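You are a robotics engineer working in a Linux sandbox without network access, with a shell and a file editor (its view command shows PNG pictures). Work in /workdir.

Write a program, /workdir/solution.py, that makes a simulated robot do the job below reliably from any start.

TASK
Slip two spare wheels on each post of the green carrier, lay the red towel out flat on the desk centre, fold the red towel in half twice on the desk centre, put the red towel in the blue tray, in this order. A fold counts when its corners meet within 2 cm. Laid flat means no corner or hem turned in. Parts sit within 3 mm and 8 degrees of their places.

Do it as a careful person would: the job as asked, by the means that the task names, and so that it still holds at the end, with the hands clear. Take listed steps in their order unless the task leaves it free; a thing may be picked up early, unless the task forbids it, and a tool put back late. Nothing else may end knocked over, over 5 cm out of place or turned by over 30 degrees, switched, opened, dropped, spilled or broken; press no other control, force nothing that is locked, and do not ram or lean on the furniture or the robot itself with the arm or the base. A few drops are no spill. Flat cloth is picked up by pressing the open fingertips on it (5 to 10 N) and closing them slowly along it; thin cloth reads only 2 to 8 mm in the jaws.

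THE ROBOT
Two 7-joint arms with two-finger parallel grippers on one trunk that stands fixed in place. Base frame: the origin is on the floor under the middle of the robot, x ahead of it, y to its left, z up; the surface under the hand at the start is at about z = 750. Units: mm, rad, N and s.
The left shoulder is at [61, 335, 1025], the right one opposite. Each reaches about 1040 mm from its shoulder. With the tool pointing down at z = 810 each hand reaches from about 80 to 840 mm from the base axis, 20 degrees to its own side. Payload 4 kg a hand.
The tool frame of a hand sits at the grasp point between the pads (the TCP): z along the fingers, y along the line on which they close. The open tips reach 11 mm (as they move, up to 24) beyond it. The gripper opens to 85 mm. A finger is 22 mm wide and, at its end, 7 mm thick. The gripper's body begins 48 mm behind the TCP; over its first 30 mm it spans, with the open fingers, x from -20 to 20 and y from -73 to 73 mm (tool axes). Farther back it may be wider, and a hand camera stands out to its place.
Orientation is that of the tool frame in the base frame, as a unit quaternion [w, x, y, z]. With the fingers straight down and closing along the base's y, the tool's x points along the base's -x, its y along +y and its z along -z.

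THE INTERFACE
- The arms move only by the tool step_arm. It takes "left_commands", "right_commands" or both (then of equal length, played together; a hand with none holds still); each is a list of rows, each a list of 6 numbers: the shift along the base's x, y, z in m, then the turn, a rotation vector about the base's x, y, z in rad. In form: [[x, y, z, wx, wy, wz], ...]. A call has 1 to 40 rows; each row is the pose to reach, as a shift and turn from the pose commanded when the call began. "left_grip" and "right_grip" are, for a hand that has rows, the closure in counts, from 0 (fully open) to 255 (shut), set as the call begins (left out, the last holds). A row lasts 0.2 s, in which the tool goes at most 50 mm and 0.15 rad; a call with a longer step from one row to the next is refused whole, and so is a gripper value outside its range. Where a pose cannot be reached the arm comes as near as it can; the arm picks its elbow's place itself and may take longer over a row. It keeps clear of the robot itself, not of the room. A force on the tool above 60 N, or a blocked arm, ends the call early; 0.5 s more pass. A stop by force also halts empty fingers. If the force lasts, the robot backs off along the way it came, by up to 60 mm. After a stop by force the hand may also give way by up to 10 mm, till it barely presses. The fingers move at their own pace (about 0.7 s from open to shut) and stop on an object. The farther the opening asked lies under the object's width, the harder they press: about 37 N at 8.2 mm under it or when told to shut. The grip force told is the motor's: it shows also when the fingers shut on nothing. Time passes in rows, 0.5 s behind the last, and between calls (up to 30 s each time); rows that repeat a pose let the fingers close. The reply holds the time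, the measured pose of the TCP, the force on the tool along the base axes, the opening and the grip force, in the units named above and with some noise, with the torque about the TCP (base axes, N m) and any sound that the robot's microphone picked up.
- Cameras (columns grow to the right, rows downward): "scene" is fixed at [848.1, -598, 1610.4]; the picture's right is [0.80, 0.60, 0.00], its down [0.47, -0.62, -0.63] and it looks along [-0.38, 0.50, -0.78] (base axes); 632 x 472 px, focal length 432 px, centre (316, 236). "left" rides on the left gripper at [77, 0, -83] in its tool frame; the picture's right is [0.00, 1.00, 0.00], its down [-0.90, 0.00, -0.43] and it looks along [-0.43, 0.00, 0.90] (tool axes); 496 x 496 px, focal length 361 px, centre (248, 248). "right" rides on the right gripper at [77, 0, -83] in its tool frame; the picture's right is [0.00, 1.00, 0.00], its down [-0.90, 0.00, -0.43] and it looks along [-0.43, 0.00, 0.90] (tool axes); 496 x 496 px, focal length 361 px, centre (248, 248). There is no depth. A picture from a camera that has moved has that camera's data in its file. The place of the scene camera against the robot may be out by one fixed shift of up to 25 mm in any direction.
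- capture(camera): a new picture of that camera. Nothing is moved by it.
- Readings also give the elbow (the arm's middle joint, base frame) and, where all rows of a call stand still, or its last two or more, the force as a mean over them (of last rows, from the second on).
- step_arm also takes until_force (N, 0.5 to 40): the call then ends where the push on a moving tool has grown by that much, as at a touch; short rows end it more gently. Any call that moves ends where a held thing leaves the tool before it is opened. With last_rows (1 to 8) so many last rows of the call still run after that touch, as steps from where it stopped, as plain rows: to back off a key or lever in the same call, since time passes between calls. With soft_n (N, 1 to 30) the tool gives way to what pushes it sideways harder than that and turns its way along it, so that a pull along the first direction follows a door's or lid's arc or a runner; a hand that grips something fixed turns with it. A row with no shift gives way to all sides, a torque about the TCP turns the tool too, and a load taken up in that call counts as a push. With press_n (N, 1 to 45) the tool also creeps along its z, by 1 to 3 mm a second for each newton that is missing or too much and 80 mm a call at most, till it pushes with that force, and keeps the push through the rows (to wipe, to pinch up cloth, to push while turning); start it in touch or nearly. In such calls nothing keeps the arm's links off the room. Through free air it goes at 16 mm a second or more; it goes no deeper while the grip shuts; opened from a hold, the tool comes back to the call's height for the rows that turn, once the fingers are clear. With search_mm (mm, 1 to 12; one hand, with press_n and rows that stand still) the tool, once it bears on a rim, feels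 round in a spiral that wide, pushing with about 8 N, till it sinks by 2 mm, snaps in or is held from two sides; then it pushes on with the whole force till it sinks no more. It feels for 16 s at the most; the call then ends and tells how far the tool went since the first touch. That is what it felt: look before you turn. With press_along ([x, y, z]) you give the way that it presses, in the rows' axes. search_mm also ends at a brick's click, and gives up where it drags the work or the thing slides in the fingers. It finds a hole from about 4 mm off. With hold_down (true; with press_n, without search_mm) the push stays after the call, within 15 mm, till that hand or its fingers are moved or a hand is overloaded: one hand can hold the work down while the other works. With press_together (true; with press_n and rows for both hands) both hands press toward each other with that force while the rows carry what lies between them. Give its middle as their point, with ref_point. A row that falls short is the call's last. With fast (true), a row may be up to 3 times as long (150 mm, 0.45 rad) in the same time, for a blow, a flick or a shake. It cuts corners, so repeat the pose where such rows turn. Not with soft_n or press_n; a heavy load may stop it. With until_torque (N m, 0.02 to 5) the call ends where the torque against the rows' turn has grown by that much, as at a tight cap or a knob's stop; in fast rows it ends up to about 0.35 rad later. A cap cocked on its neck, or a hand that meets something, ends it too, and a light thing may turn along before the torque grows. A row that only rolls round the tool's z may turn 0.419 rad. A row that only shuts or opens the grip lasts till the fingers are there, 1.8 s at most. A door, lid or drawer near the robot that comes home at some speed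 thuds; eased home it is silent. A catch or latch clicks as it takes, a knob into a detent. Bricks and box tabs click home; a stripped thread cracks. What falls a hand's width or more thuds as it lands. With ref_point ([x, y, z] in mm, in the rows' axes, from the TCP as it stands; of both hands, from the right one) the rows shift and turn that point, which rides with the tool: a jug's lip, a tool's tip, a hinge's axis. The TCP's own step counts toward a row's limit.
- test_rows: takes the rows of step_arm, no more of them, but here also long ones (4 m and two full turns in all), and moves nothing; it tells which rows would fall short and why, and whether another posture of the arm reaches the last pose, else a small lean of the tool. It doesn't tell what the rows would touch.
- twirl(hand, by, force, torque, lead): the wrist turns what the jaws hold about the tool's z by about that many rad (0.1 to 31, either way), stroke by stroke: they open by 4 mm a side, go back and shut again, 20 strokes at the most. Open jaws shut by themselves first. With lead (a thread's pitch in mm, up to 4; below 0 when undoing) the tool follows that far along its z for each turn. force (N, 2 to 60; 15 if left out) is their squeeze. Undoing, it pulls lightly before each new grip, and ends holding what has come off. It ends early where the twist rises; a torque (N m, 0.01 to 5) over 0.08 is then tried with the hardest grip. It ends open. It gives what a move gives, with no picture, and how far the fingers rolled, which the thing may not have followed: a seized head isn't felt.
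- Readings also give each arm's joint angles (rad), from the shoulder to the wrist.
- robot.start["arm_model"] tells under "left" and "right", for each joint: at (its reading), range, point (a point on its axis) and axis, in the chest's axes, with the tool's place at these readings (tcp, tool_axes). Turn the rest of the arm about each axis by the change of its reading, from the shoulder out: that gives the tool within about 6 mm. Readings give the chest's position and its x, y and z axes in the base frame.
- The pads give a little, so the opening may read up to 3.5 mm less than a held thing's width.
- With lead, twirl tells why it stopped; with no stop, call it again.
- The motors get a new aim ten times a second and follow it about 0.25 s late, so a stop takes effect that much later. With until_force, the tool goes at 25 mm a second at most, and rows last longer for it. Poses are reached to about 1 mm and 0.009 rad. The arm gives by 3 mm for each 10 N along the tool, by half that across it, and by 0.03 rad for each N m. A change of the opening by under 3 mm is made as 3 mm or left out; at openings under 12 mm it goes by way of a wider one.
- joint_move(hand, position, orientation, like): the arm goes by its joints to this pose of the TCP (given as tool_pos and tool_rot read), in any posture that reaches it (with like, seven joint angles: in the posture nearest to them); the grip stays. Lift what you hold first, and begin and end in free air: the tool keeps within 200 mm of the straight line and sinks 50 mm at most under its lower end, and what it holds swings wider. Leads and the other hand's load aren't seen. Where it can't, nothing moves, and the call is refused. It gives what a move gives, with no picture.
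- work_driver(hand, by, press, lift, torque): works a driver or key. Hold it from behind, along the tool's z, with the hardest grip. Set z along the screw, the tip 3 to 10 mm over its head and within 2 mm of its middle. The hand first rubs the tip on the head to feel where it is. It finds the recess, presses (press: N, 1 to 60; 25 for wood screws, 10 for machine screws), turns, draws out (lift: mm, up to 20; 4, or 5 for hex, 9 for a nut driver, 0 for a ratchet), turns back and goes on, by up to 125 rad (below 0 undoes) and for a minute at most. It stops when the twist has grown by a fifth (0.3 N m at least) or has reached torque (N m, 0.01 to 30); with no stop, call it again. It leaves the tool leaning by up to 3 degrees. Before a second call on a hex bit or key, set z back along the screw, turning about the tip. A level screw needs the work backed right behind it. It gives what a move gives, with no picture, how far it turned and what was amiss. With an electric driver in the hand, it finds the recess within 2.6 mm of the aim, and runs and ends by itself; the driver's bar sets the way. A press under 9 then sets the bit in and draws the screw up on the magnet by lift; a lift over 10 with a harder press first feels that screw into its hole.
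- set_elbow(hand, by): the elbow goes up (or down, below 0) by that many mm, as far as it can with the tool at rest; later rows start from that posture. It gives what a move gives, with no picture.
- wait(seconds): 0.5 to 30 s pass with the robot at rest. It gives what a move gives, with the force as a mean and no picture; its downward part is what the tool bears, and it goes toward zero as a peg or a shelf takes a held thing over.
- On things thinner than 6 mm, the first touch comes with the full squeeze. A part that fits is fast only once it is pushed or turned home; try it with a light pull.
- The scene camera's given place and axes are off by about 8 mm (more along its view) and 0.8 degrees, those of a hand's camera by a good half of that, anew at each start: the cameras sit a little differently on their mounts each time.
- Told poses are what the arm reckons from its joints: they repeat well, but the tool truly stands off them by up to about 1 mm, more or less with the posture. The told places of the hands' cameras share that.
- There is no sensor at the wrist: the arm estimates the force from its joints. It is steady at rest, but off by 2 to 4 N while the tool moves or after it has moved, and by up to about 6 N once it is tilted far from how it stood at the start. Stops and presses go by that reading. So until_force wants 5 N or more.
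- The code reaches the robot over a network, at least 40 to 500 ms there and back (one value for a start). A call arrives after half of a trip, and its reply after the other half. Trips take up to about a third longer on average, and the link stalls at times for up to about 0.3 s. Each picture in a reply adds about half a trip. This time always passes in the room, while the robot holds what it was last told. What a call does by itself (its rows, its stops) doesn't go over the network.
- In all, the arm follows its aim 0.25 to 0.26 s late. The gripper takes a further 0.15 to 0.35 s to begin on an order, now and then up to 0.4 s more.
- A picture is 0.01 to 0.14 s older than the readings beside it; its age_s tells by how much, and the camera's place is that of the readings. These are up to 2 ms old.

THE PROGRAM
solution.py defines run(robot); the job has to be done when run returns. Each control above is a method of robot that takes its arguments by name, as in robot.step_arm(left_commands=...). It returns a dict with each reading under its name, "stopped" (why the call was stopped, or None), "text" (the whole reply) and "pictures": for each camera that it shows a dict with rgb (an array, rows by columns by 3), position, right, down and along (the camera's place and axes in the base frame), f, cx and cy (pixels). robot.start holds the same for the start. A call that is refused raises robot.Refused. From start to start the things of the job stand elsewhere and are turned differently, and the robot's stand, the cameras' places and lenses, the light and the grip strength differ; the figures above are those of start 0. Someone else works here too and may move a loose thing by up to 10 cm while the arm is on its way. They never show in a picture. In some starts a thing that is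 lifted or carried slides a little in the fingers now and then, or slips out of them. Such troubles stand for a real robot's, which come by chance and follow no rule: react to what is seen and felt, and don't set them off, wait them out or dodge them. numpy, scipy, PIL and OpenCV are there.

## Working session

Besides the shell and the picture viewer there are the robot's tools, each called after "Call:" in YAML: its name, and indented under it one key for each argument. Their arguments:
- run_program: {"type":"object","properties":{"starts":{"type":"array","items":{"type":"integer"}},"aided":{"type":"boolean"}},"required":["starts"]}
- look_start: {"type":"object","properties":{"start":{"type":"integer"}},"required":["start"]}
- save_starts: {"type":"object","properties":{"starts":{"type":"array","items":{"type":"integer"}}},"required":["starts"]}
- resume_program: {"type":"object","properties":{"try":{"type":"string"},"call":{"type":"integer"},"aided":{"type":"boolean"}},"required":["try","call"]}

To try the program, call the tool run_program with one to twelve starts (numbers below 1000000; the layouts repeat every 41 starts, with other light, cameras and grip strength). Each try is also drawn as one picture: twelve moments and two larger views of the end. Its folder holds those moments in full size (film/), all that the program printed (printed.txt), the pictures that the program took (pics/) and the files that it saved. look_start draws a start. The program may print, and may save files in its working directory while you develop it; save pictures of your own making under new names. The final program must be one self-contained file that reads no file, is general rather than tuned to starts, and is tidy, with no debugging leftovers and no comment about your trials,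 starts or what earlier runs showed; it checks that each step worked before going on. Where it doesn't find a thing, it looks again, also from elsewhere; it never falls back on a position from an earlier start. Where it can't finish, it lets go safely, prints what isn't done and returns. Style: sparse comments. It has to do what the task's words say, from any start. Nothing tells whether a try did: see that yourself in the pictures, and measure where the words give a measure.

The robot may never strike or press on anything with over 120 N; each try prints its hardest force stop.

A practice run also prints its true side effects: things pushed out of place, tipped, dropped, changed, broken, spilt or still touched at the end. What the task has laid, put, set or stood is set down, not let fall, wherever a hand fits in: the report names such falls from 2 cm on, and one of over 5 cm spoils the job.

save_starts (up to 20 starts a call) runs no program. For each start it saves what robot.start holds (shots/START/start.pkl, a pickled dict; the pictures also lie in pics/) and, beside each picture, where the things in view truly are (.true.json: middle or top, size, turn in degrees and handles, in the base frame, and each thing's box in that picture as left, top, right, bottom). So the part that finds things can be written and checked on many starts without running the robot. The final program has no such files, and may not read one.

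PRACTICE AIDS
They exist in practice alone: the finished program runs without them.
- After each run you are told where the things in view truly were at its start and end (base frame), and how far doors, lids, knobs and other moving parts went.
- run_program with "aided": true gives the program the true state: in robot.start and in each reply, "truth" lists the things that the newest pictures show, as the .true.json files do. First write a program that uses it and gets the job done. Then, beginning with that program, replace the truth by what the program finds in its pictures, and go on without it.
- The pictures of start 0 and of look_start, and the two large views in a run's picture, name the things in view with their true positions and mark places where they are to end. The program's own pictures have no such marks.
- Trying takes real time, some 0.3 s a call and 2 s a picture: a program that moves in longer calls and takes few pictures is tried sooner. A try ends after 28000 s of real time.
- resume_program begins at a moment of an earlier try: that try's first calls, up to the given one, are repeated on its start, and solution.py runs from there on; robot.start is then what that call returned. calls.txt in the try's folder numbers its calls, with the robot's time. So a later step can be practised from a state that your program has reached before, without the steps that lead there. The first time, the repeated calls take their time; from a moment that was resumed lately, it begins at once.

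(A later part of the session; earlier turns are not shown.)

Call:
run_program:
  starts: [0,1,11,13,14,23,16,20,3,18]
  aided: true

```text
start 0: the program ran to its end; ended at 444 s after 194 calls; force stops 0; side effects: none; picture: runs/027_start0/film.png
truly, at the start (base frame, mm): green wheel carrier middle [576.0, -447.0, 787.0], turned -88.0 degrees; white-rimmed spare wheel middle [487.0, -320.0, 768.0], turned 13.0 degrees; white-rimmed spare wheel middle [413.0, -393.0, 768.0], turned -94.0 degrees; white-rimmed spare wheel middle [582.0, -302.0, 768.0], turned 36.0 degrees; white-rimmed spare wheel middle [408.0, -278.0, 767.0], turned -23.0 degrees; red towel middle [536.0, -26.0, 774.0], its own corners [[529.0, 13.0, 753.0], [453.0, -100.0, 753.0], [625.0, -52.0, 755.0], [516.0, 122.0, 770.0]], 23% lying open; desk centre top [565.0, -40.0, 750.0], turned -90.0 degrees; pit tray top [493.0, 338.0, 754.0], turned -92.0 degrees; small plywood board middle [506.0, -365.0, 753.0], turned -90.0 degrees; wheel nut middle [665.0, -465.0, 780.0], turned -70.0 degrees; wheel nut middle [665.0, -510.0, 780.0], turned -120.0 degrees; hub carrier middle [668.0, -464.0, 766.0], turned -70.0 degrees; hub carrier middle [667.0, -512.0, 766.0], turned -120.0 degrees; model shock absorber middle [666.0, -565.0, 757.0], turned -90.0 degrees; shock absorber rod middle [692.0, -565.0, 757.0], slid to -0.0 (shut 0.0, open 11.0); model shock absorber middle [666.0, -600.0, 757.0], turned -90.0 degrees
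truly, at the end (base frame, mm): green wheel carrier middle [576.0, -447.0, 787.0], turned -88.0 degrees; white-rimmed spare wheel middle [487.0, -320.0, 768.0], turned 13.0 degrees; white-rimmed spare wheel middle [413.0, -393.0, 768.0], turned -94.0 degrees; white-rimmed spare wheel middle [582.0, -302.0, 768.0], turned 36.0 degrees; white-rimmed spare wheel middle [408.0, -278.0, 767.0], turned -23.0 degrees; red towel middle [616.0, -14.0, 761.0], its own corners [[702.0, -110.0, 769.0], [717.0, -99.0, 763.0], [716.0, -93.0, 753.0], [611.0, 131.0, 756.0]], 34% lying open; desk centre top [565.0, -40.0, 750.0], turned -90.0 degrees; pit tray top [493.0, 338.0, 754.0], turned -92.0 degrees; blue tray middle [493.0, 338.0, 765.0], turned -92.0 degrees; instruction sheet middle [485.0, 700.0, 750.0], its own corners [[373.0, 763.0, 750.0], [388.0, 615.0, 750.0], [597.0, 637.0, 750.0], [582.0, 784.0, 750.0]], 100% lying open; 3 mm silver hex key middle [712.0, 359.0, 751.0], turned -10.0 degrees
truly, parts that move: shock absorber rod slides from 0 (shut) to 11 (open) mm: -0 at the start, -0 to -0 on the way, -0 at the end; right suspension arm turns from 0 (shut) to 22 (open) degrees: -0 at the start, -0 to -0 on the way, -0 at the end; pinion shaft turns from 0 (shut) to 360 (open) degrees: -0 at the start, -0 to -0 on the way, -0 at the end
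END 443.1

start 1: the program ran to its end; ended at 415 s after 177 calls; force stops 0; side effects: none; picture: runs/027_start1/film.png
truly, at the start (base frame, mm): green wheel carrier middle [729.0, -234.0, 787.0], turned -57.0 degrees; white-rimmed spare wheel middle [540.0, -177.0, 767.0], turned 138.0 degrees; white-rimmed spare wheel middle [537.0, -307.0, 768.0], turned -90.0 degrees; white-rimmed spare wheel middle [618.0, -205.0, 768.0], turned 104.0 degrees; white-rimmed spare wheel middle [615.0, -307.0, 768.0], turned -90.0 degrees; red towel middle [711.0, 15.0, 768.0], its own corners [[705.0, 59.0, 753.0], [593.0, 3.0, 758.0], [792.0, -105.0, 753.0], [761.0, 152.0, 753.0]], 33% lying open; desk centre top [665.0, 60.0, 750.0], turned -90.0 degrees; pit tray top [604.0, 414.0, 754.0], turned -87.0 degrees; small plywood board middle [615.0, -265.0, 753.0], turned -90.0 degrees; hub carrier middle [768.0, -364.0, 766.0], turned -70.0 degrees; blue tray middle [604.0, 414.0, 765.0], turned -87.0 degrees; hub carrier middle [767.0, -411.0, 766.0], turned -120.0 degrees
truly, at the end (base frame, mm): green wheel carrier middle [729.0, -234.0, 787.0], turned -57.0 degrees; white-rimmed spare wheel middle [540.0, -177.0, 767.0], turned 138.0 degrees; white-rimmed spare wheel middle [537.0, -307.0, 768.0], turned -90.0 degrees; white-rimmed spare wheel middle [618.0, -205.0, 768.0], turned 104.0 degrees; white-rimmed spare wheel middle [615.0, -307.0, 768.0], turned -90.0 degrees; red towel middle [622.0, 102.0, 762.0], its own corners [[595.0, 233.0, 753.0], [719.0, 49.0, 753.0], [726.0, 43.0, 757.0], [734.0, 22.0, 759.0]], 34% lying open; desk centre top [665.0, 60.0, 750.0], turned -90.0 degrees; pit tray top [604.0, 414.0, 754.0], turned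 -87.0 degrees; blue tray middle [604.0, 414.0, 765.0], turned -87.0 degrees
truly, parts that move: tester knob turns from 0 (shut) to 135 (open) degrees: 45 at the start, 45 to 45 on the way, 45 at the end; right suspension arm turns from 0 (shut) to 22 (open) degrees: -0 at the start, -0 to -0 on the way, -0 at the end; crown gear turns from 0 (shut) to 360 (open) degrees: -0 at the start, -0 to -0 on the way, -0 at the end
END 413.8

start 11: the program ran to its end; ended at 241 s after 123 calls; force stops 0; side effects: none; picture: runs/027_start11/film.png
truly, at the start (base frame, mm): green wheel carrier middle [769.0, -214.0, 788.0], turned 79.0 degrees; white-rimmed spare wheel middle [561.0, -197.0, 768.0], turned -163.0 degrees; white-rimmed spare wheel middle [622.0, -340.0, 768.0], turned 87.0 degrees; white-rimmed spare wheel middle [545.0, -314.0, 766.0], turned -134.0 degrees; white-rimmed spare wheel middle [710.0, -351.0, 767.0], turned -69.0 degrees; red towel middle [713.0, 117.0, 769.0], its own corners [[699.0, 169.0, 753.0], [611.0, 73.0, 757.0], [826.0, 41.0, 753.0], [675.0, 247.0, 773.0]], 27% lying open; desk centre top [715.0, 60.0, 750.0], turned -90.0 degrees; pit tray top [650.0, 399.0, 754.0], turned -87.0 degrees; small plywood board middle [665.0, -265.0, 753.0], turned -90.0 degrees
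truly, at the end (base frame, mm): green wheel carrier middle [769.0, -214.0, 788.0], turned 79.0 degrees; white-rimmed spare wheel middle [561.0, -197.0, 768.0], turned -163.0 degrees; white-rimmed spare wheel middle [622.0, -340.0, 768.0], turned 87.0 degrees; white-rimmed spare wheel middle [545.0, -314.0, 766.0], turned -134.0 degrees; white-rimmed spare wheel middle [710.0, -351.0, 767.0], turned -69.0 degrees; red towel middle [681.0, 318.0, 779.0], its own corners [[648.0, 380.0, 757.0], [747.0, 293.0, 770.0], [776.0, 267.0, 753.0], [785.0, 232.0, 753.0]], 30% lying open; desk centre top [715.0, 60.0, 750.0], turned -90.0 degrees; pit tray top [650.0, 399.0, 754.0], turned -87.0 degrees; blue tray middle [650.0, 399.0, 765.0], turned -87.0 degrees
truly, parts that move: shock absorber rod slides from 0 (shut) to 11 (open) mm: -0 at the start, -0 to -0 on the way, -0 at the end
END 240.4

start 13: the program ran to its end; ended at 324 s after 153 calls; force stops 0; side effects: none; picture: runs/027_start13/film.png
truly, at the start (base frame, mm): green wheel carrier middle [769.0, -297.0, 788.0], turned 112.0 degrees; white-rimmed spare wheel middle [567.0, -321.0, 767.0], turned -154.0 degrees; white-rimmed spare wheel middle [611.0, -387.0, 768.0], turned -84.0 degrees; white-rimmed spare wheel middle [680.0, -295.0, 768.0], turned -84.0 degrees; white-rimmed spare wheel middle [700.0, -425.0, 766.0], turned 30.0 degrees; red towel middle [754.0, -16.0, 768.0], its own corners [[733.0, 6.0, 753.0], [670.0, -90.0, 756.0], [893.0, -48.0, 753.0], [710.0, 134.0, 753.0]], 34% lying open; desk centre top [715.0, -40.0, 750.0], turned -90.0 degrees; pit tray top [647.0, 303.0, 754.0], turned -89.0 degrees; small plywood board middle [684.0, -337.0, 753.0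], turned -84.0 degrees; blue tray middle [647.0, 303.0, 765.0], turned -89.0 degrees
truly, at the end (base frame, mm): green wheel carrier middle [769.0, -297.0, 788.0], turned 112.0 degrees; white-rimmed spare wheel middle [567.0, -321.0, 767.0], turned -154.0 degrees; white-rimmed spare wheel middle [611.0, -387.0, 768.0], turned -84.0 degrees; white-rimmed spare wheel middle [680.0, -295.0, 768.0], turned -84.0 degrees; white-rimmed spare wheel middle [700.0, -425.0, 766.0], turned 30.0 degrees; red towel middle [658.0, 227.0, 772.0], its own corners [[661.0, 314.0, 757.0], [754.0, 193.0, 784.0], [670.0, 63.0, 754.0], [663.0, 67.0, 763.0]], 41% lying open; desk centre top [715.0, -40.0, 750.0], turned -90.0 degrees; pit tray top [647.0, 303.0, 754.0], turned -89.0 degrees; blue tray middle [647.0, 303.0, 765.0], turned -89.0 degrees; instruction sheet middle [635.0, 700.0, 750.0], its own corners [[523.0, 762.0, 750.0], [538.0, 615.0, 750.0], [747.0, 637.0, 750.0], [732.0, 784.0, 750.0]], 100% lying open
truly, parts that move: tester knob turns from 0 (shut) to 135 (open) degrees: 45 at the start, 45 to 45 on the way, 45 at the end; right suspension arm turns from 0 (shut) to 22 (open) degrees: -0 at the start, -0 to -0 on the way, -0 at the end; parts scale tare button slides from 0 (shut) to 2 (open) mm: -0 at the start, -0 to -0 on the way, -0 at the end
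END 323.4

start 14: the program ran to its end; ended at 322 s after 145 calls; force stops 0; side effects: none; picture: runs/027_start14/film.png
truly, at the start (base frame, mm): green wheel carrier middle [609.0, -335.0, 789.0], turned -88.0 degrees; white-rimmed spare wheel middle [419.0, -287.0, 767.0], turned 102.0 degrees; white-rimmed spare wheel middle [465.0, -424.0, 767.0], turned -58.0 degrees; white-rimmed spare wheel middle [533.0, -295.0, 768.0], turned -88.0 degrees; white-rimmed spare wheel middle [536.0, -379.0, 768.0], turned -88.0 degrees; red towel middle [526.0, -107.0, 774.0], its own corners [[524.0, -92.0, 753.0], [466.0, -201.0, 759.0], [598.0, -111.0, 781.0], [421.0, 4.0, 753.0]], 27% lying open; desk centre top [565.0, -40.0, 750.0], turned -90.0 degrees; pit tray top [495.0, 305.0, 754.0], turned -93.0 degrees; small plywood board middle [534.0, -337.0, 753.0], turned -88.0 degrees; wheel nut middle [665.0, -465.0, 780.0], turned -70.0 degrees; wheel nut middle [665.0, -510.0, 780.0], turned -120.0 degrees; hub carrier middle [668.0, -464.0, 766.0], turned -70.0 degrees; hub carrier middle [667.0, -511.0, 766.0], turned -120.0 degrees; drive shaft middle [728.0, -390.0, 753.0], turned -94.0 degrees; model shock absorber middle [667.0, -565.0, 757.0], turned -90.0 degrees; shock absorber rod middle [692.0, -565.0, 757.0], slid to -0.0 (shut 0.0, open 11.0)
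truly, at the end (base frame, mm): white-rimmed spare wheel middle [419.0, -287.0, 767.0], turned 102.0 degrees; white-rimmed spare wheel middle [465.0, -424.0, 767.0], turned -58.0 degrees; white-rimmed spare wheel middle [533.0, -295.0, 768.0], turned -88.0 degrees; white-rimmed spare wheel middle [536.0, -379.0, 768.0], turned -88.0 degrees; red towel middle [578.0, -16.0, 754.0], its own corners [[769.0, -140.0, 763.0], [783.0, 60.0, 755.0], [386.0, 62.0, 753.0], [378.0, -143.0, 753.0]], 87% lying open; desk centre top [565.0, -40.0, 750.0], turned -90.0 degrees; pit tray top [495.0, 305.0, 754.0], turned -93.0 degrees; 2 mm black hex key middle [800.0, 75.0, 751.0], turned -102.0 degrees; gearbox cover middle [838.0, -182.0, 761.0], turned 176.0 degrees; black screw middle [850.0, -65.0, 752.0], turned 176.0 degrees; black screw middle [850.0, -39.0, 752.0], turned 176.0 degrees; black screw middle [853.0, -3.0, 752.0], turned 130.0 degrees; black screw middle [850.0, -17.0, 752.0], turned 176.0 degrees; drive cup middle [904.0, 132.0, 756.0], turned 47.0 degrees; thread lock tube middle [829.0, 238.0, 756.0], turned 39.0 degrees; right suspension arm middle [942.0, 19.0, 779.0], turned to -0.0 degrees (shut 0.0, open 22.0)
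truly, parts that move: shock absorber rod slides from 0 (shut) to 11 (open) mm: -0 at the start, -0 to -0 on the way, -0 at the end; right suspension arm turns from 0 (shut) to 22 (open) degrees: -0 at the start, -0 to -0 on the way, -0 at the end; pinion shaft turns from 0 (shut) to 360 (open) degrees: -0 at the start, -0 to -0 on the way, -0 at the end; crown gear turns from 0 (shut) to 360 (open) degrees: -0 at the start, -0 to -0 on the way, -0 at the end
Not done: the towel does not lie flat
END 321.9

start 23: the program ran to its end; ended at 437 s after 228 calls; force stops 0; side effects: none; picture: runs/027_start23/film.png
truly, at the start (base frame, mm): green wheel carrier middle [631.0, -349.0, 787.0], turned 45.0 degrees; white-rimmed spare wheel middle [412.0, -274.0, 766.0], turned 106.0 degrees; white-rimmed spare wheel middle [434.0, -351.0, 768.0], turned 68.0 degrees; white-rimmed spare wheel middle [515.0, -323.0, 768.0], turned -90.0 degrees; white-rimmed spare wheel middle [515.0, -407.0, 768.0], turned -90.0 degrees; red towel middle [553.0, 34.0, 768.0], its own corners [[533.0, 58.0, 753.0], [464.0, -45.0, 756.0], [685.0, -19.0, 753.0], [510.0, 155.0, 791.0]], 30% lying open; desk centre top [565.0, -40.0, 750.0], turned -90.0 degrees; pit tray top [502.0, 247.0, 754.0], turned -83.0 degrees; blue tray middle [502.0, 247.0, 765.0], turned -83.0 degrees; small plywood board middle [515.0, -365.0, 753.0], turned -90.0 degrees; wheel nut middle [665.0, -465.0, 780.0], turned -70.0 degrees; small screwdriver middle [735.0, 314.0, 758.0], turned 7.0 degrees; hub carrier middle [668.0, -464.0, 766.0], turned -70.0 degrees; wheel nut middle [665.0, -510.0, 780.0], turned -120.0 degrees; 2 mm black hex key middle [800.0, 75.0, 751.0],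 turned -102.0 degrees
truly, at the end (base frame, mm): green wheel carrier middle [631.0, -349.0, 787.0], turned 45.0 degrees; white-rimmed spare wheel middle [412.0, -274.0, 766.0], turned 106.0 degrees; white-rimmed spare wheel middle [434.0, -351.0, 768.0], turned 68.0 degrees; white-rimmed spare wheel middle [515.0, -323.0, 768.0], turned -90.0 degrees; white-rimmed spare wheel middle [515.0, -407.0, 768.0], turned -90.0 degrees; red towel middle [630.0, -40.0, 762.0], its own corners [[710.0, -152.0, 768.0], [721.0, -127.0, 757.0], [721.0, -117.0, 753.0], [620.0, 102.0, 757.0]], 35% lying open; desk centre top [565.0, -40.0, 750.0], turned -90.0 degrees; pit tray top [502.0, 247.0, 754.0], turned -83.0 degrees; blue tray middle [502.0, 247.0, 765.0], turned -83.0 degrees
truly, parts that move: tester knob turns from 0 (shut) to 135 (open) degrees: 45 at the start, 45 to 45 on the way, 45 at the end; parts scale tare button slides from 0 (shut) to 2 (open) mm: -0 at the start, -0 to -0 on the way, -0 at the end; right suspension arm turns from 0 (shut) to 22 (open) degrees: -0 at the start, -0 to -0 on the way, -0 at the end; pinion shaft turns from 0 (shut) to 360 (open) degrees: -0 at the start, -0 to -0 on the way, -0 at the end
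END 436.8

start 16: the program ran to its end; ended at 327 s after 141 calls; force stops 0; side effects: none; picture: runs/027_start16/film.png
truly, at the start (base frame, mm): green wheel carrier middle [752.0, -170.0, 789.0], turned -80.0 degrees; white-rimmed spare wheel middle [594.0, -154.0, 768.0], turned -80.0 degrees; white-rimmed spare wheel middle [613.0, -248.0, 768.0], turned 47.0 degrees; white-rimmed spare wheel middle [671.0, -141.0, 768.0], turned -80.0 degrees; white-rimmed spare wheel middle [685.0, -224.0, 768.0], turned -80.0 degrees; red towel middle [703.0, 147.0, 767.0], its own corners [[679.0, 179.0, 753.0], [599.0, 86.0, 756.0], [817.0, 55.0, 753.0], [756.0, 318.0, 753.0]], 36% lying open; desk centre top [715.0, 110.0, 750.0], turned -90.0 degrees; pit tray top [650.0, 422.0, 754.0], turned -87.0 degrees; small plywood board middle [678.0, -182.0, 753.0], turned -80.0 degrees; wheel nut middle [815.0, -315.0, 780.0], turned -70.0 degrees; hub carrier middle [818.0, -314.0, 766.0], turned -70.0 degrees; wheel nut middle [815.0, -360.0, 780.0], turned -120.0 degrees
truly, at the end (base frame, mm): green wheel carrier middle [752.0, -170.0, 789.0], turned -80.0 degrees; white-rimmed spare wheel middle [594.0, -154.0, 768.0], turned -80.0 degrees; white-rimmed spare wheel middle [613.0, -248.0, 768.0], turned 47.0 degrees; white-rimmed spare wheel middle [671.0, -141.0, 768.0], turned -80.0 degrees; white-rimmed spare wheel middle [685.0, -224.0, 768.0], turned -80.0 degrees; red towel middle [681.0, 342.0, 775.0], its own corners [[667.0, 426.0, 757.0], [787.0, 309.0, 762.0], [794.0, 298.0, 763.0], [788.0, 259.0, 753.0]], 33% lying open; desk centre top [715.0, 110.0, 750.0], turned -90.0 degrees; pit tray top [650.0, 422.0, 754.0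], turned -87.0 degrees; blue tray middle [650.0, 422.0, 765.0], turned -87.0 degrees
truly, parts that move: shock absorber rod slides from 0 (shut) to 11 (open) mm: -0 at the start, -0 to -0 on the way, -0 at the end; right suspension arm turns from 0 (shut) to 22 (open) degrees: -0 at the start, -0 to -0 on the way, -0 at the end; parts scale tare button slides from 0 (shut) to 2 (open) mm: -0 at the start, -0 to -0 on the way, -0 at the end
END 325.9

start 20: the program ran to its end; ended at 312 s after 137 calls; force stops 0; side effects: none; picture: runs/027_start20/film.png
truly, at the start (base frame, mm): green wheel carrier middle [590.0, -365.0, 789.0], turned -90.0 degrees; white-rimmed spare wheel middle [437.0, -273.0, 766.0], turned 27.0 degrees; white-rimmed spare wheel middle [435.0, -361.0, 768.0], turned -163.0 degrees; white-rimmed spare wheel middle [515.0, -323.0, 768.0], turned -90.0 degrees; white-rimmed spare wheel middle [515.0, -407.0, 768.0], turned -90.0 degrees; red towel middle [555.0, -120.0, 774.0], its own corners [[547.0, -73.0, 753.0], [459.0, -168.0, 759.0], [641.0, -149.0, 753.0], [499.0, -20.0, 753.0]], 23% lying open; desk centre top [565.0, -40.0, 750.0], turned -90.0 degrees; pit tray top [506.0, 293.0, 754.0], turned -88.0 degrees; small plywood board middle [515.0, -365.0, 753.0], turned -90.0 degrees; wheel nut middle [665.0, -465.0, 780.0], turned -70.0 degrees; wheel nut middle [665.0, -510.0, 780.0], turned -120.0 degrees; hub carrier middle [668.0, -464.0, 766.0], turned -70.0 degrees; hub carrier middle [667.0, -512.0, 766.0], turned -120.0 degrees; model shock absorber middle [666.0, -565.0, 757.0], turned -90.0 degrees; shock absorber rod middle [692.0, -565.0, 757.0], slid to -0.0 (shut 0.0, open 11.0);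 model shock absorber middle [666.0, -600.0, 757.0], turned -90.0 degrees
truly, at the end (base frame, mm): green wheel carrier middle [590.0, -365.0, 789.0], turned -90.0 degrees; white-rimmed spare wheel middle [437.0, -273.0, 766.0], turned 27.0 degrees; white-rimmed spare wheel middle [435.0, -361.0, 768.0], turned -163.0 degrees; white-rimmed spare wheel middle [515.0, -323.0, 768.0], turned -90.0 degrees; white-rimmed spare wheel middle [515.0, -407.0, 768.0], turned -90.0 degrees; red towel middle [523.0, 202.0, 775.0], its own corners [[467.0, 297.0, 759.0], [627.0, 144.0, 753.0], [632.0, 139.0, 758.0], [617.0, 101.0, 760.0]], 34% lying open; desk centre top [565.0, -40.0, 750.0], turned -90.0 degrees; pit tray top [506.0, 293.0, 754.0], turned -88.0 degrees; blue tray middle [506.0, 293.0, 765.0], turned -88.0 degrees; instruction sheet middle [485.0, 700.0, 750.0], its own corners [[373.0, 763.0, 750.0], [388.0, 615.0, 750.0], [597.0, 637.0, 750.0], [582.0, 784.0, 750.0]], 100% lying open; parts scale tare button middle [679.0, 545.0, 769.0], slid to -0.0 (shut 0.0, open 2.0); 3 mm silver hex key middle [712.0, 359.0, 751.0], turned -10.0 degrees
truly, parts that move: shock absorber rod slides from 0 (shut) to 11 (open) mm: -0 at the start, -0 to -0 on the way, -0 at the end; tester knob turns from 0 (shut) to 135 (open) degrees: 45 at the start, 45 to 45 on the way, 45 at the end; right suspension arm turns from 0 (shut) to 22 (open) degrees: -0 at the start, -0 to -0 on the way, -0 at the end; pinion shaft turns from 0 (shut) to 360 (open) degrees: -0 at the start, -0 to -0 on the way, -0 at the end; crown gear turns from 0 (shut) to 360 (open) degrees: -0 at the start, -0 to -0 on the way, -0 at the end; parts scale tare button slides from 0 (shut) to 2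 (open) mm: -0 at the start, -0 to -0 on the way, -0 at the end
END 311.5

start 3: the program ran to its end; ended at 354 s after 179 calls; force stops 0; side effects: none; picture: runs/027_start3/film.png
truly, at the start (base frame, mm): green wheel carrier middle [633.0, -436.0, 789.0], turned -86.0 degrees; white-rimmed spare wheel middle [459.0, -388.0, 768.0], turned -167.0 degrees; white-rimmed spare wheel middle [483.0, -488.0, 768.0], turned -86.0 degrees; white-rimmed spare wheel middle [555.0, -399.0, 768.0], turned -86.0 degrees; white-rimmed spare wheel middle [561.0, -483.0, 768.0], turned -86.0 degrees; red towel middle [568.0, -65.0, 768.0], its own corners [[556.0, -33.0, 753.0], [453.0, -97.0, 756.0], [670.0, -159.0, 753.0], [598.0, 80.0, 753.0]], 32% lying open; desk centre top [615.0, -90.0, 750.0], turned -90.0 degrees; pit tray top [550.0, 272.0, 754.0], turned -88.0 degrees; small plywood board middle [558.0, -441.0, 753.0], turned -86.0 degrees; blue tray middle [550.0, 272.0, 765.0], turned -88.0 degrees; 2 mm black hex key middle [850.0, 25.0, 751.0], turned -102.0 degrees; wheel nut middle [715.0, -515.0, 780.0], turned -70.0 degrees
truly, at the end (base frame, mm): green wheel carrier middle [633.0, -436.0, 789.0], turned -86.0 degrees; white-rimmed spare wheel middle [459.0, -388.0, 768.0], turned -167.0 degrees; white-rimmed spare wheel middle [483.0, -488.0, 768.0], turned -86.0 degrees; white-rimmed spare wheel middle [555.0, -399.0, 768.0], turned -86.0 degrees; white-rimmed spare wheel middle [561.0, -483.0, 768.0], turned -86.0 degrees; red towel middle [652.0, -63.0, 762.0], its own corners [[598.0, 52.0, 753.0], [764.0, -92.0, 753.0], [769.0, -97.0, 758.0], [773.0, -129.0, 757.0]], 34% lying open; desk centre top [615.0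, -90.0, 750.0], turned -90.0 degrees; pit tray top [550.0, 272.0, 754.0], turned -88.0 degrees; instruction sheet middle [535.0, 650.0, 750.0], its own corners [[423.0, 712.0, 750.0], [438.0, 565.0, 750.0], [647.0, 587.0, 750.0], [632.0, 734.0, 750.0]], 100% lying open; blue tray middle [550.0, 272.0, 765.0], turned -88.0 degrees
truly, parts that move: shock absorber rod slides from 0 (shut) to 11 (open) mm: -0 at the start, -0 to -0 on the way, -0 at the end; right suspension arm turns from 0 (shut) to 22 (open) degrees: -0 at the start, -0 to -0 on the way, -0 at the end; pinion shaft turns from 0 (shut) to 360 (open) degrees: -0 at the start, -0 to -0 on the way, -0 at the end
END 353.7

start 18: the program ran to its end; ended at 284 s after 155 calls; force stops 0; side effects: none; picture: runs/027_start18/film.png
truly, at the start (base frame, mm): green wheel carrier middle [713.0, -185.0, 788.0], turned -111.0 degrees; white-rimmed spare wheel middle [507.0, -128.0, 767.0], turned 71.0 degrees; white-rimmed spare wheel middle [495.0, -266.0, 766.0], turned 12.0 degrees; white-rimmed spare wheel middle [615.0, -173.0, 768.0], turned -90.0 degrees; white-rimmed spare wheel middle [615.0, -257.0, 768.0], turned -90.0 degrees; red towel middle [725.0, 73.0, 770.0], its own corners [[714.0, 119.0, 753.0], [620.0, 29.0, 756.0], [845.0, 0.0, 753.0], [695.0, 206.0, 776.0]], 28% lying open; desk centre top [665.0, 110.0, 750.0], turned -90.0 degrees; pit tray top [600.0, 435.0, 754.0], turned -94.0 degrees; small plywood board middle [615.0, -215.0, 753.0], turned -90.0 degrees
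truly, at the end (base frame, mm): green wheel carrier middle [713.0, -185.0, 788.0], turned -111.0 degrees; white-rimmed spare wheel middle [507.0, -128.0, 767.0], turned 71.0 degrees; white-rimmed spare wheel middle [495.0, -266.0, 766.0], turned 12.0 degrees; white-rimmed spare wheel middle [615.0, -173.0, 768.0], turned -90.0 degrees; white-rimmed spare wheel middle [615.0, -257.0, 768.0], turned -90.0 degrees; red towel middle [619.0, 107.0, 762.0], its own corners [[580.0, 234.0, 753.0], [726.0, 62.0, 753.0], [731.0, 57.0, 758.0], [724.0, 16.0, 753.0]], 35% lying open; desk centre top [665.0, 110.0, 750.0], turned -90.0 degrees; pit tray top [600.0, 435.0, 754.0], turned -94.0 degrees; blue tray middle [600.0, 435.0, 765.0], turned -94.0 degrees
truly, parts that move: shock absorber rod slides from 0 (shut) to 11 (open) mm: -0 at the start, -0 to -0 on the way, -0 at the end; tester knob turns from 0 (shut) to 135 (open) degrees: 45 at the start, 45 to 45 on the way, 45 at the end; right suspension arm turns from 0 (shut) to 22 (open) degrees: -0 at the start, -0 to -0 on the way, -0 at the end
END 283.8
```

```bash
cd /workdir && ls && ls src dev runs | head -100 && wc -l src/*.py && cat src/60_towel.py
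```

```text
b.sh
dev
pics
runs
shots
solution.py
src
start0
v
dev:
base0.py
base1.py
crop.py
e1.py
e10.py
e11.py
e12.py
e2.py
e3.py
e4.py
e5.py
e6.py
e7.py
e8.py
e9.py
heaps.py
load.py
m.py
mount1.npy
mount11.npy
mount13.npy
mount14.npy
mount23.npy
mount5.npy
plans.py
r_towel.py
r_wheels.py
sheet.py
t_cal.py
t_car.py
t_choose.py
t_edge.py
t_lane.py
t_left.py
t_st.py
t_tw.py
t_wh.py
tab.py

runs:
002_start1
004_start0
005_start2
006_start2
007_start2
008_start2
009_start2
010_start2
011_start2
012_start2
013_start2
014_start2
015_start2
016_start2
017_start2
018_start2
019_start2
020_start2
021_start2
022_start2
023_start1
023_start11
023_start13
023_start14
023_start23
023_start5
024_start1
024_start24
025_start1
025_start11
025_start14
025_start23
025_start24
025_start5
026_start0
026_start1
026_start11
026_start13
026_start14
026_start16
026_start20
026_start23
027_start0
027_start1
027_start11
027_start13
027_start14
027_start16
027_start18
027_start20
027_start23
027_start3

src:
00_head.py
05_log.py
10_view.py
20_parts.py
30_cloth.py
   65 src/00_head.py
   27 src/05_log.py
  126 src/10_view.py
  226 src/20_parts.py
  167 src/30_cloth.py
  200 src/40_rig.py
  192 src/50_wheels.py
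  346 src/60_towel.py
 1349 total
# ---------------------------------------------------------------- handling the towel

PINCH_OPENING = 36.
PRESS = {'press_n': 7, 'press_along': [0, 0, -1]}
Grip = namedtuple('Grip', 'point turn side cost')


def touching(point, turn, opening, height=0.):
    """The tool's place when its lowest fingertip is this high over a point of the desk."""
    x, y, z = np.moveaxis(turn.as_matrix(), -1, 0)
    return at(point, DESK + height + 11 * abs(x[..., 2]) + (opening / 2 + 7) * abs(y[..., 2])) - z * tip_length(opening)


def leaning(direction, degrees):
    """The turn that makes fingers which point down lean toward a direction."""
    return Rot.from_rotvec(-np.radians(degrees) * at(left_of(direction), 0))


def wrapped(degrees):
    return (degrees + 180) % 360 - 180


class Desk:
    """The desk's free lane: u runs from the front edge away from the robot, v to the left of the lane's middle."""

    def __init__(self, edge, away, carrier, heap):
        self.origin, self.away, self.leftward, self.heading = edge, away, left_of(away), heading(away)
        self.carrier, self.heap, self.tray = carrier, heap, None

    def put_tray(self, middle, along):
        self.tray = middle, along * np.sign(along @ self.away)
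        right, left = self.uv(self.carrier.corners())[:, 1].max(), self.uv(self.tray_rim())[:, 1].min()
        centre = np.median([right + 240, left - 215, self.uv(self.heap)[1] - 10])
        self.origin = self.spot(0, np.clip(centre, right + 190, left - 180) if left - right > 370 else (left + right) / 2)[:2]

    def spot(self, u, v=0., z=DESK):
        return at(self.origin + u * self.away + v * self.leftward, z)

    def uv(self, points):
        return (np.asarray(points)[..., :2] - self.origin) @ np.array([self.away, self.leftward]).T

    def tray_rim(self):
        middle, along = self.tray
        corners = middle + np.array([[1, 1], [-1, 1], [-1, -1], [1, -1], [1, 1]]) * (TRAY / 2 + 2) @ [along, left_of(along)]
        return at(np.concatenate([np.linspace(a, b, 32) for a, b in zip(corners, corners[1:])]), DESK + 30)

    def obstacles(self):
        stacks = [Wheel(self.carrier.on_post(post, h), UP).circle(TYRE)[::4] for post in (0, 1) for h in (10, 35, 60)]
        return np.concatenate([self.tray_rim(), self.tray_rim() - 18 * UP, self.carrier.corners(), *stacks])

    def sorted(self, corners):
        """Four corners as [[near left, near right], [far left, far right]]."""
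        pairs = corners[np.argsort(corners @ self.away)].reshape(2, 2, 2)
        return np.array([pair[np.argsort(-pair @ self.leftward)] for pair in pairs])


class Laundry:
    def __init__(self, rig, carrier):
        self.rig, self.carrier = rig, carrier
        self.desk, self.middle, self.view, self.missed = None, None, None, []

    def overhead(self, target, distance, side=None):
        side = bearing('right', target) if side is None else side
        self.rig.travel({'left': parking('left'), 'right': viewpoint('right', at(target, DESK), distance, side, 25, 8)}, grip=85, hold=2)
        self.view = self.rig.look('right')
        return self.view

    def survey(self):
        """Find the towel and the desk's front edge."""
        away, views = unit(self.carrier.top[:2]), []
        self.middle, whole = self.carrier.top[:2] + 300 * left_of(away) - 80 * away, False
        for back, aside in ((90, 0), (0, 60), (150, -60), (50, 200), (0, -160), (200, 100), (-120, 0)):
            away = unit(self.middle)
            views.append(self.overhead(self.middle - back * away + aside * left_of(away), 540, heading(away)))
            towel = Towel(views[-1], self.middle)
            if towel.found and not whole:
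                self.middle, whole = towel.middle, towel.whole
            edge = whole and front_edge(views, np.array([self.middle, self.carrier.top[:2]]))
            LOG('survey', edge, whole, self.middle)
            if edge:
                self.desk = Desk(*edge, self.carrier, self.middle)
                return
        raise GiveUp("the desk's edge was not found" if whole else 'the towel was not found')

    def find_tray(self, insist=True):
        desk = self.desk
        guess = desk.tray[0] if desk.tray else desk.spot(140, desk.uv(desk.heap)[1] + 320)[:2]
        for ahead, aside in ((0, 0), (0, 110), (0, -110), (120, 0), (-100, 0), (0, 240))[:6 if insist else 1]:
            tray = spot_tray(self.overhead(guess + ahead * desk.away + aside * desk.leftward, 540))
            if tray:
                desk.put_tray(*tray)
                LOG('tray', tray, 'desk', desk.heading, desk.spot(205))
                return
        if insist:
            raise GiveUp('the tray was not found')

    def see(self):
        """The towel, seen whole from above."""
        for distance, back, aside in ((500, 0, 0), (540, 0, 0), (580, 40, 0), (580, 0, 150), (580, 0, -150), (580, 150, 0)):
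            view = self.overhead(self.middle - back * self.desk.away + aside * self.desk.leftward, distance, self.desk.heading)
            towel = Towel(view, self.middle)
            if towel.found:
                self.middle = towel.middle
                if towel.whole:
                    return towel
        raise GiveUp('the towel could not be seen whole')

    def pinch(self, grips, opening=PINCH_OPENING, steps=(26, 16, 0), thick=0., outward=np.zeros(2)):
        """Press the open fingertips on the cloth and close them. At a thick edge the hand rolls, so that both tips bear."""
        def rolled(hand, width):
            return leaning(outward, np.degrees(np.arcsin(thick / (max(width, 13) + 7)))) * grips[hand][1]

        def poses(height):
            return {hand: (touching(grips[hand][0], rolled(hand, opening), opening, height), rolled(hand, opening)) for hand in grips}

        rig = self.rig
        rig.travel({**{hand: parking(hand) for hand in HANDS}, **poses(110)}, grip=opening)
        rig.move(poses(30), pace=25)
        rig.move(poses(6), pace=5, hold=1, until_force=10)
        rig.stay(grips, hold=5, **PRESS)
        for width in steps:
            rig.move({hand: (rig.place(hand), rolled(hand, width)) for hand in grips}, hold=2, grip=width, **PRESS)
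        LOG('pinch', {hand: (grips[hand][0], self.tips(hand), rig.opening(hand)) for hand in grips})
        rig.shift({hand: 26 * UP for hand in grips}, pace=13)
        LOG('pinched', {hand: rig.opening(hand) for hand in grips})
        held = self.holding(grips)
        if len(held) < len(grips):
            self.missed += [grips[hand][0] for hand in grips if hand not in held]
            rig.shift({hand: -18 * UP for hand in grips}, pace=10)
            self.let_go(grips)
        return len(held) == len(grips)

    def holding(self, hands):
        return [hand for hand in hands if 1.2 < self.rig.opening(hand) < 30]

    def tips(self, hand):
        return self.rig.place(hand) + self.rig.turn(hand).apply(24 * UP)

    def carry(self, ways, pace):
        """Lead the fingertips through lists of (point, turn). Returns whether all hands still hold the cloth."""
        poses = {hand: [reaching(hand, *step) for step in way] for hand, way in ways.items()}
        LOG('room', self.rig.room(poses))
        for _ in range(3):
            if not self.rig.follow(poses, pace=pace):
                break
            hand = next(iter(poses))
            done = np.argmin([norm(self.rig.place(hand) - place) for place, _ in poses[hand]])
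            poses = {hand: way[done:] for hand, way in poses.items()}
        return len(self.holding(ways)) == len(ways)

    def let_go(self, hands, opening=40, away=np.zeros(2)):
        self.rig.stay(hands, grip=opening)
        self.carry({hand: [(self.tips(hand) + at(away, z), self.rig.turn(hand)) for z in (45, 100)] for hand in hands}, 25)

    def corner_grips(self, hand, tip, first):
        """The best ways to take a tip; first tells whether the hem follows it counter-clockwise."""
        desk, sign = self.desk, OUTWARD[hand]
        swings, tilts, deeper = (a.ravel() for a in np.meshgrid(np.arange(-90, 136, 15), np.arange(-20, 61, 10), (0, 12, 30)))
        sides = heading(tip.inward) + 15 * np.round((bearing(hand, tip.point) + sign * swings - heading(tip.inward)) / 15)
        turns = Rot.from_euler('ZYX', np.stack([sides, -tilts, 180 + 0 * tilts], 1), degrees=True)
        facing, misses = toward(sides) @ tip.inward, sum(norm(tip.point - p) < 45 for p in self.missed)
        points = tip.point + tip.inward * (16 + 13 * abs(facing) + deeper + 6 * misses)[:, None]
        points += toward(sides) * (np.clip(tilts / 15, -1, 1) * np.where(tilts * facing > 0, 9, 4))[:, None]
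        places = touching(points, turns, PINCH_OPENING)
        reach = stretch(hand, places, turns)
        room = (norm(balls(places, turns)[:, :, None] - desk.obstacles()) - HAND_BALLS[:, 3:]).min((1, 2))
        final = sign * wrapped(sides - heading(tip.inward) + (45 if first else -45) - sign * 90)
        eased = np.clip(final, *((75, 100) if first == (hand == 'left') else (-10, 100)))
        outer = desk.uv(points)[:, 0] - 20 * abs(toward(sides + 90) @ desk.away)
        cost = (abs(tilts) / 80 + deeper / 40 + abs(final - eased) / 70 + 2.5 * np.maximum(abs(facing) - .75, 0) + 9 * (room < 4)
                + np.maximum(12 - room, 0) / 16 + np.maximum(np.maximum(reach - FAR + 8, NEAR - reach), 0) / 8 + np.maximum(-outer, 0) / 10)
        return [Grip(points[i], turns[i], desk.heading + sign * eased[i], cost[i]) for i in np.argsort(cost)[:40]]

    def choose(self, towel):
        """Grips for both hands at the ends of a short hem, or else for one hand at a corner."""
        tips, options = sorted(towel.tips(), key=lambda tip: -tip.score)[:7], []
        worth = {tip.index: tip.score - .15 * sum(norm(tip.point - p) < 45 for p in self.missed) ** 2 for tip in tips}
        ways = {(hand, tip.index, first): self.corner_grips(hand, tip, first) for hand in HANDS for tip in tips for first in (True, False)}
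        for (a, b), (first, second) in itertools.product(itertools.permutations(tips, 2), (HANDS, HANDS[::-1])):
            hem, grips = towel.hem_score(a, b), {first: ways[first, a.index, True], second: ways[second, b.index, False]}
            if hem > .05 and norm(a.point - b.point) > 110:
                left, right = (np.array([balls(touching(g.point, g.turn, PINCH_OPENING), g.turn) for g in grips[hand]]) for hand in HANDS)
                cost = np.add.outer(*([g.cost for g in grips[hand]] for hand in HANDS)) + np.maximum(20 - gap(left[:, None], right), 0) / 6
                i, j = np.unravel_index(cost.argmin(), cost.shape)
                best = {'left': grips['left'][i], 'right': grips['right'][j]}
                crossed = max(between(best['left'].point - best['right'].point, toward(90)) - 90, 0)
                options.append((worth[a.index] + worth[b.index] + hem - .5 * cost.min() - crossed / 20, best))
        for tip, hand in itertools.product(tips, HANDS):
            grip = min(ways[hand, tip.index, True][0], ways[hand, tip.index, False][0], key=lambda g: g.cost)
            options.append((worth[tip.index] + .3 - grip.cost, {hand: grip}))
        score, grips = max(options, key=lambda o: o[0], default=(-9, None))
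        if score < -2:
            raise GiveUp('no corner of the towel can be taken')
        LOG('choose', [round(o[0], 2) for o in sorted(options, key=lambda o: -o[0])[:4]], {h: (g.point, g.turn.as_euler('ZYX', degrees=True)[:2], g.side, g.cost) for h, g in grips.items()})
        return grips

    def upright(self, hand, side):
        return leaning(self.desk.leftward, -7 * OUTWARD[hand]) * pointing(side)

    def hang(self, grips):
        """Lift the towel clear of the desk and pull the held hem taut. Returns the hands' distance."""
        rig, desk = self.rig, self.desk
        start = {hand: self.tips(hand)[:2] for hand in grips}
        middle, line = np.mean(list(start.values()), 0), start['left'] - start['right'] if len(grips) > 1 else np.zeros(2)
        span, ways = np.clip(norm(line), 185, 200) * (len(grips) > 1), {hand: [] for hand in grips}
        for part, z in ((.1, 880), (.4, 990), (.7, 1080), (1, 1150)):
            half = toward(heading(line) + part * wrapped(desk.heading + 90 - heading(line))) * (norm(line) + part * (span - norm(line))) / 2
            for hand, grip in grips.items():
                a, b = (lean_and_side(hand, rig.place(hand), turn) for turn in (rig.turn(hand), self.upright(hand, grip.side)))
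                point = middle + part * (desk.spot(70)[:2] - middle) + OUTWARD[hand] * half
                ways[hand].append((at(point, z), turn_of(a + part * (b - a))))
        if not self.carry(ways, 30) or len(grips) < 2:
            return span
        rig.stay(grips, hold=1)
        rig.shift({hand: at(desk.leftward * OUTWARD[hand] * (300 - span) / 2, 0) for hand in HANDS}, pace=2.5, until_force=5)
        LOG('taut', norm(self.tips('left') - self.tips('right')), [(rig.opening(h), rig.state[h + '_ft_force']) for h in HANDS])
        return norm(self.tips('left') - self.tips('right')) - 5

    def lay(self, grips, span):
        """Draw the hanging towel over the front edge onto the desk."""
        for stage, pace in ((((-35, 1150), (-35, 900)), 45), (((40, 800), (240, 780), (376, 761)), 25)):
            self.carry({hand: [(self.desk.spot(u, OUTWARD[hand] * span / 2, z), self.upright(hand, grip.side)) for u, z in stage]
                        for hand, grip in grips.items()}, pace)
        LOG('laid', [self.rig.opening(h) for h in grips])
        self.let_go(grips)
        self.middle, self.missed = self.desk.spot(205)[:2], []

    def well_placed(self, towel):
        near, far = self.desk.uv(self.desk.sorted(towel.corners()))
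        LOG('placed', near, far)
        return near[:, 0].min() > 7 and abs(heading((far - near).mean(0))) < 12 and norm(far - near).min() > 350 and abs(near + far)[:, 1].max() < 440

    def spread(self):
        """Hang and lay the towel till it lies flat along the lane."""
        for _ in range(7):
            towel = self.see()
            if towel.flaws() <= 1 and self.well_placed(towel):
                LOGPIC(self.rig, self.view, towel)
                return towel
            grips = self.choose(towel)
            LOGPIC(self.rig, self.view, towel, {h: (at(g.point, 0), g.turn) for h, g in grips.items()})
            if self.pinch(grips):
                self.lay(grips, self.hang(grips))
        raise GiveUp('the towel does not lie flat')

    def corner_seen(self, hand, guess, one_way, other_way):
        """Where the hand's camera shows the corner that should lie about here."""
        towel = Towel(self.rig.look(hand), guess)
        for _ in range(2 * towel.found):
            guess = towel.corner_near(guess, one_way, other_way)
        return guess

    def first_fold(self, towel):
        """Take the near corners, draw the towel nearer, and lay them on the far ones."""
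        near, far = self.desk.sorted(towel.corners())
        along = unit((far - near).mean(0))
        across, inward = left_of(along), np.array([[-1], [1]]) * left_of(along)
        turns = [pointing(heading(-way)) for way in inward]
        points = near + 14 * along + 16 * inward
        if not self.pinch(dict(zip(HANDS, zip(points, turns)))):
            return False
        pull = np.clip(norm(far.mean(0)) - 710, 20, 155)
        start, far = points - pull * along, far - (pull + 20) * along
        for stage in ((0, 786), (.225, 876), (.7, 856)), ((.915, 797), (1, 767)):
            end = far.mean(0) - 20 * along - 7 * across + np.outer([1, -1], unit(far[0] - far[1])) * (norm(points[0] - points[1]) / 2 + 1)
            self.carry({hand: [(at(start[k] + part * (end[k] - start[k]), z), leaning(inward[k], 5) * turns[k]) for part, z in stage]
                        for k, hand in enumerate(HANDS)}, 28)
            if stage[-1][0] < 1:
                LOG('fold1 guess', far.ravel())
                far = np.array([self.corner_seen(hand, far[k], -along, inward[k]) for k, hand in enumerate(HANDS)])
                LOG('fold1 seen', far.ravel())
        self.let_go(HANDS, 26)
        self.middle = far.mean(0) - SIDE / 4 * along
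        return True

    def second_fold(self, towel):
        """Take the left edge with one hand behind the other, and lay it on the right edge."""
        near, far = self.desk.sorted(towel.corners())
        along = unit((far - near).mean(0))
        outer, inner = sorted(HANDS, key=lambda hand: norm(self.middle - SHOULDER[hand][:2]))
        across, side, backs = left_of(along), heading(along), {outer: 8, inner: 158}
        tilt = next((t for t in range(16, 50, 2) if max(stretch(outer, at(p, 775), pointing(side, t)) for p in far) < FAR - 15), 50)
        turns = {outer: pointing(side, tilt), inner: pointing(side, tilt + 16)}
        starts = {hand: far[0] + back * unit(near[0] - far[0]) - 18 * across for hand, back in backs.items()}
        if not self.pinch({hand: (starts[hand], turns[hand]) for hand in HANDS}, 38, (30, 22, 15, 0), 6, across):
            return False
        corner = far[1] + 12 * across
        for parts in (.125, .25, .375, .5, .625), (.75, .875, 1):
            ends = {hand: corner + back * unit(near[1] - far[1]) + 24 * across for hand, back in backs.items()}
            self.carry({hand: [(at(starts[hand] + (ends[hand] - starts[hand]) * (1 - np.cos(np.pi * p)) / 2, 757 + 23 * p + 80 * np.sin(np.pi * p)),
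                                leaning(across, 8 * (1 + np.cos(np.pi * p))) * turns[hand]) for p in parts] for hand in HANDS}, 20)
            LOG('fold2 guess', corner)
            corner = self.corner_seen('right', corner, -along, across)
            LOG('fold2 seen', corner, {h: self.tips(h) for h in HANDS})
        self.let_go(HANDS, 40, -15 * across)
        self.middle = self.middle - (HEM / 4 - 20) * across
        return True

    def smooth(self, towel):
        """Press the curled edge of the top layers down."""
        near, far = self.desk.sorted(towel.corners())
        along = unit((far - near).mean(0))
        hand = min(HANDS, key=lambda h: norm(far[1] - SHOULDER[h][:2]))
        for back in (15, 85, 155):
            point = far[1] - back * along + 22 * left_of(along)
            place, turn = reaching(hand, at(point, 790), pointing(heading(along)))
            self.rig.travel({**{h: parking(h) for h in HANDS}, hand: (place + 25 * UP, turn)}, grip=20)
            self.rig.move({hand: (place - 15 * UP, turn)}, pace=10)
            self.rig.stay([hand], hold=6, **PRESS)
            LOG('pressed', self.tips(hand))
            self.rig.shift({hand: 50 * UP}, pace=15)
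        return True

    def stow(self, towel):
        """Take the folded towel by its spine and draw it into the tray, free edges first."""
        near, far = self.desk.sorted(towel.corners())
        along, (tray, lengthwise) = unit(far[0] - near[0]), self.desk.tray
        hand = min(HANDS, key=lambda h: norm(tray - SHOULDER[h][:2]))
        point, across = (near[0] + far[0]) / 2 - 24 * left_of(along), left_of(lengthwise)
        tilt = next((t for t in range(0, 50, 2) if stretch(hand, at(point, 775), pointing(heading(along), t)) < FAR - 25), 50)
        if not self.pinch({hand: (point, pointing(heading(along), tilt))}, 56, (44, 32, 22, 0), 10, left_of(along)):
            return False
        def way(origin, steps):
            return {hand: [(at(origin + v * across, DESK + z), leaning(across, -lean) * pointing(heading(lengthwise))) for v, z, lean in steps]}
        self.carry(way(point, ((30, 60, 25), (60, 170, 40))), 25)
        self.carry(way(tray, ((-75, 180, 45),)), 25)
        self.carry(way(tray, ((-70, 130, 45), (-30, 95, 45), (20, 50, 40), (45, 25, 35))), 15)
        self.let_go([hand], 35, 20 * across)
        self.middle = tray
        return True

    def run(self):
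        self.survey()
        self.find_tray()
        towel = self.spread()
        for step in (self.first_fold, self.second_fold, self.smooth, self.stow):
            for _ in range(3):
                done = step(towel)
                towel = self.see()
                LOGPIC(self.rig, self.view, towel)
                c = self.desk.sorted(towel.corners())
                LOG(step.__name__, done, c.reshape(4, 2), norm(c[1] - c[0]), norm(c[:, 0] - c[:, 1]))
                if done:
                    break
```

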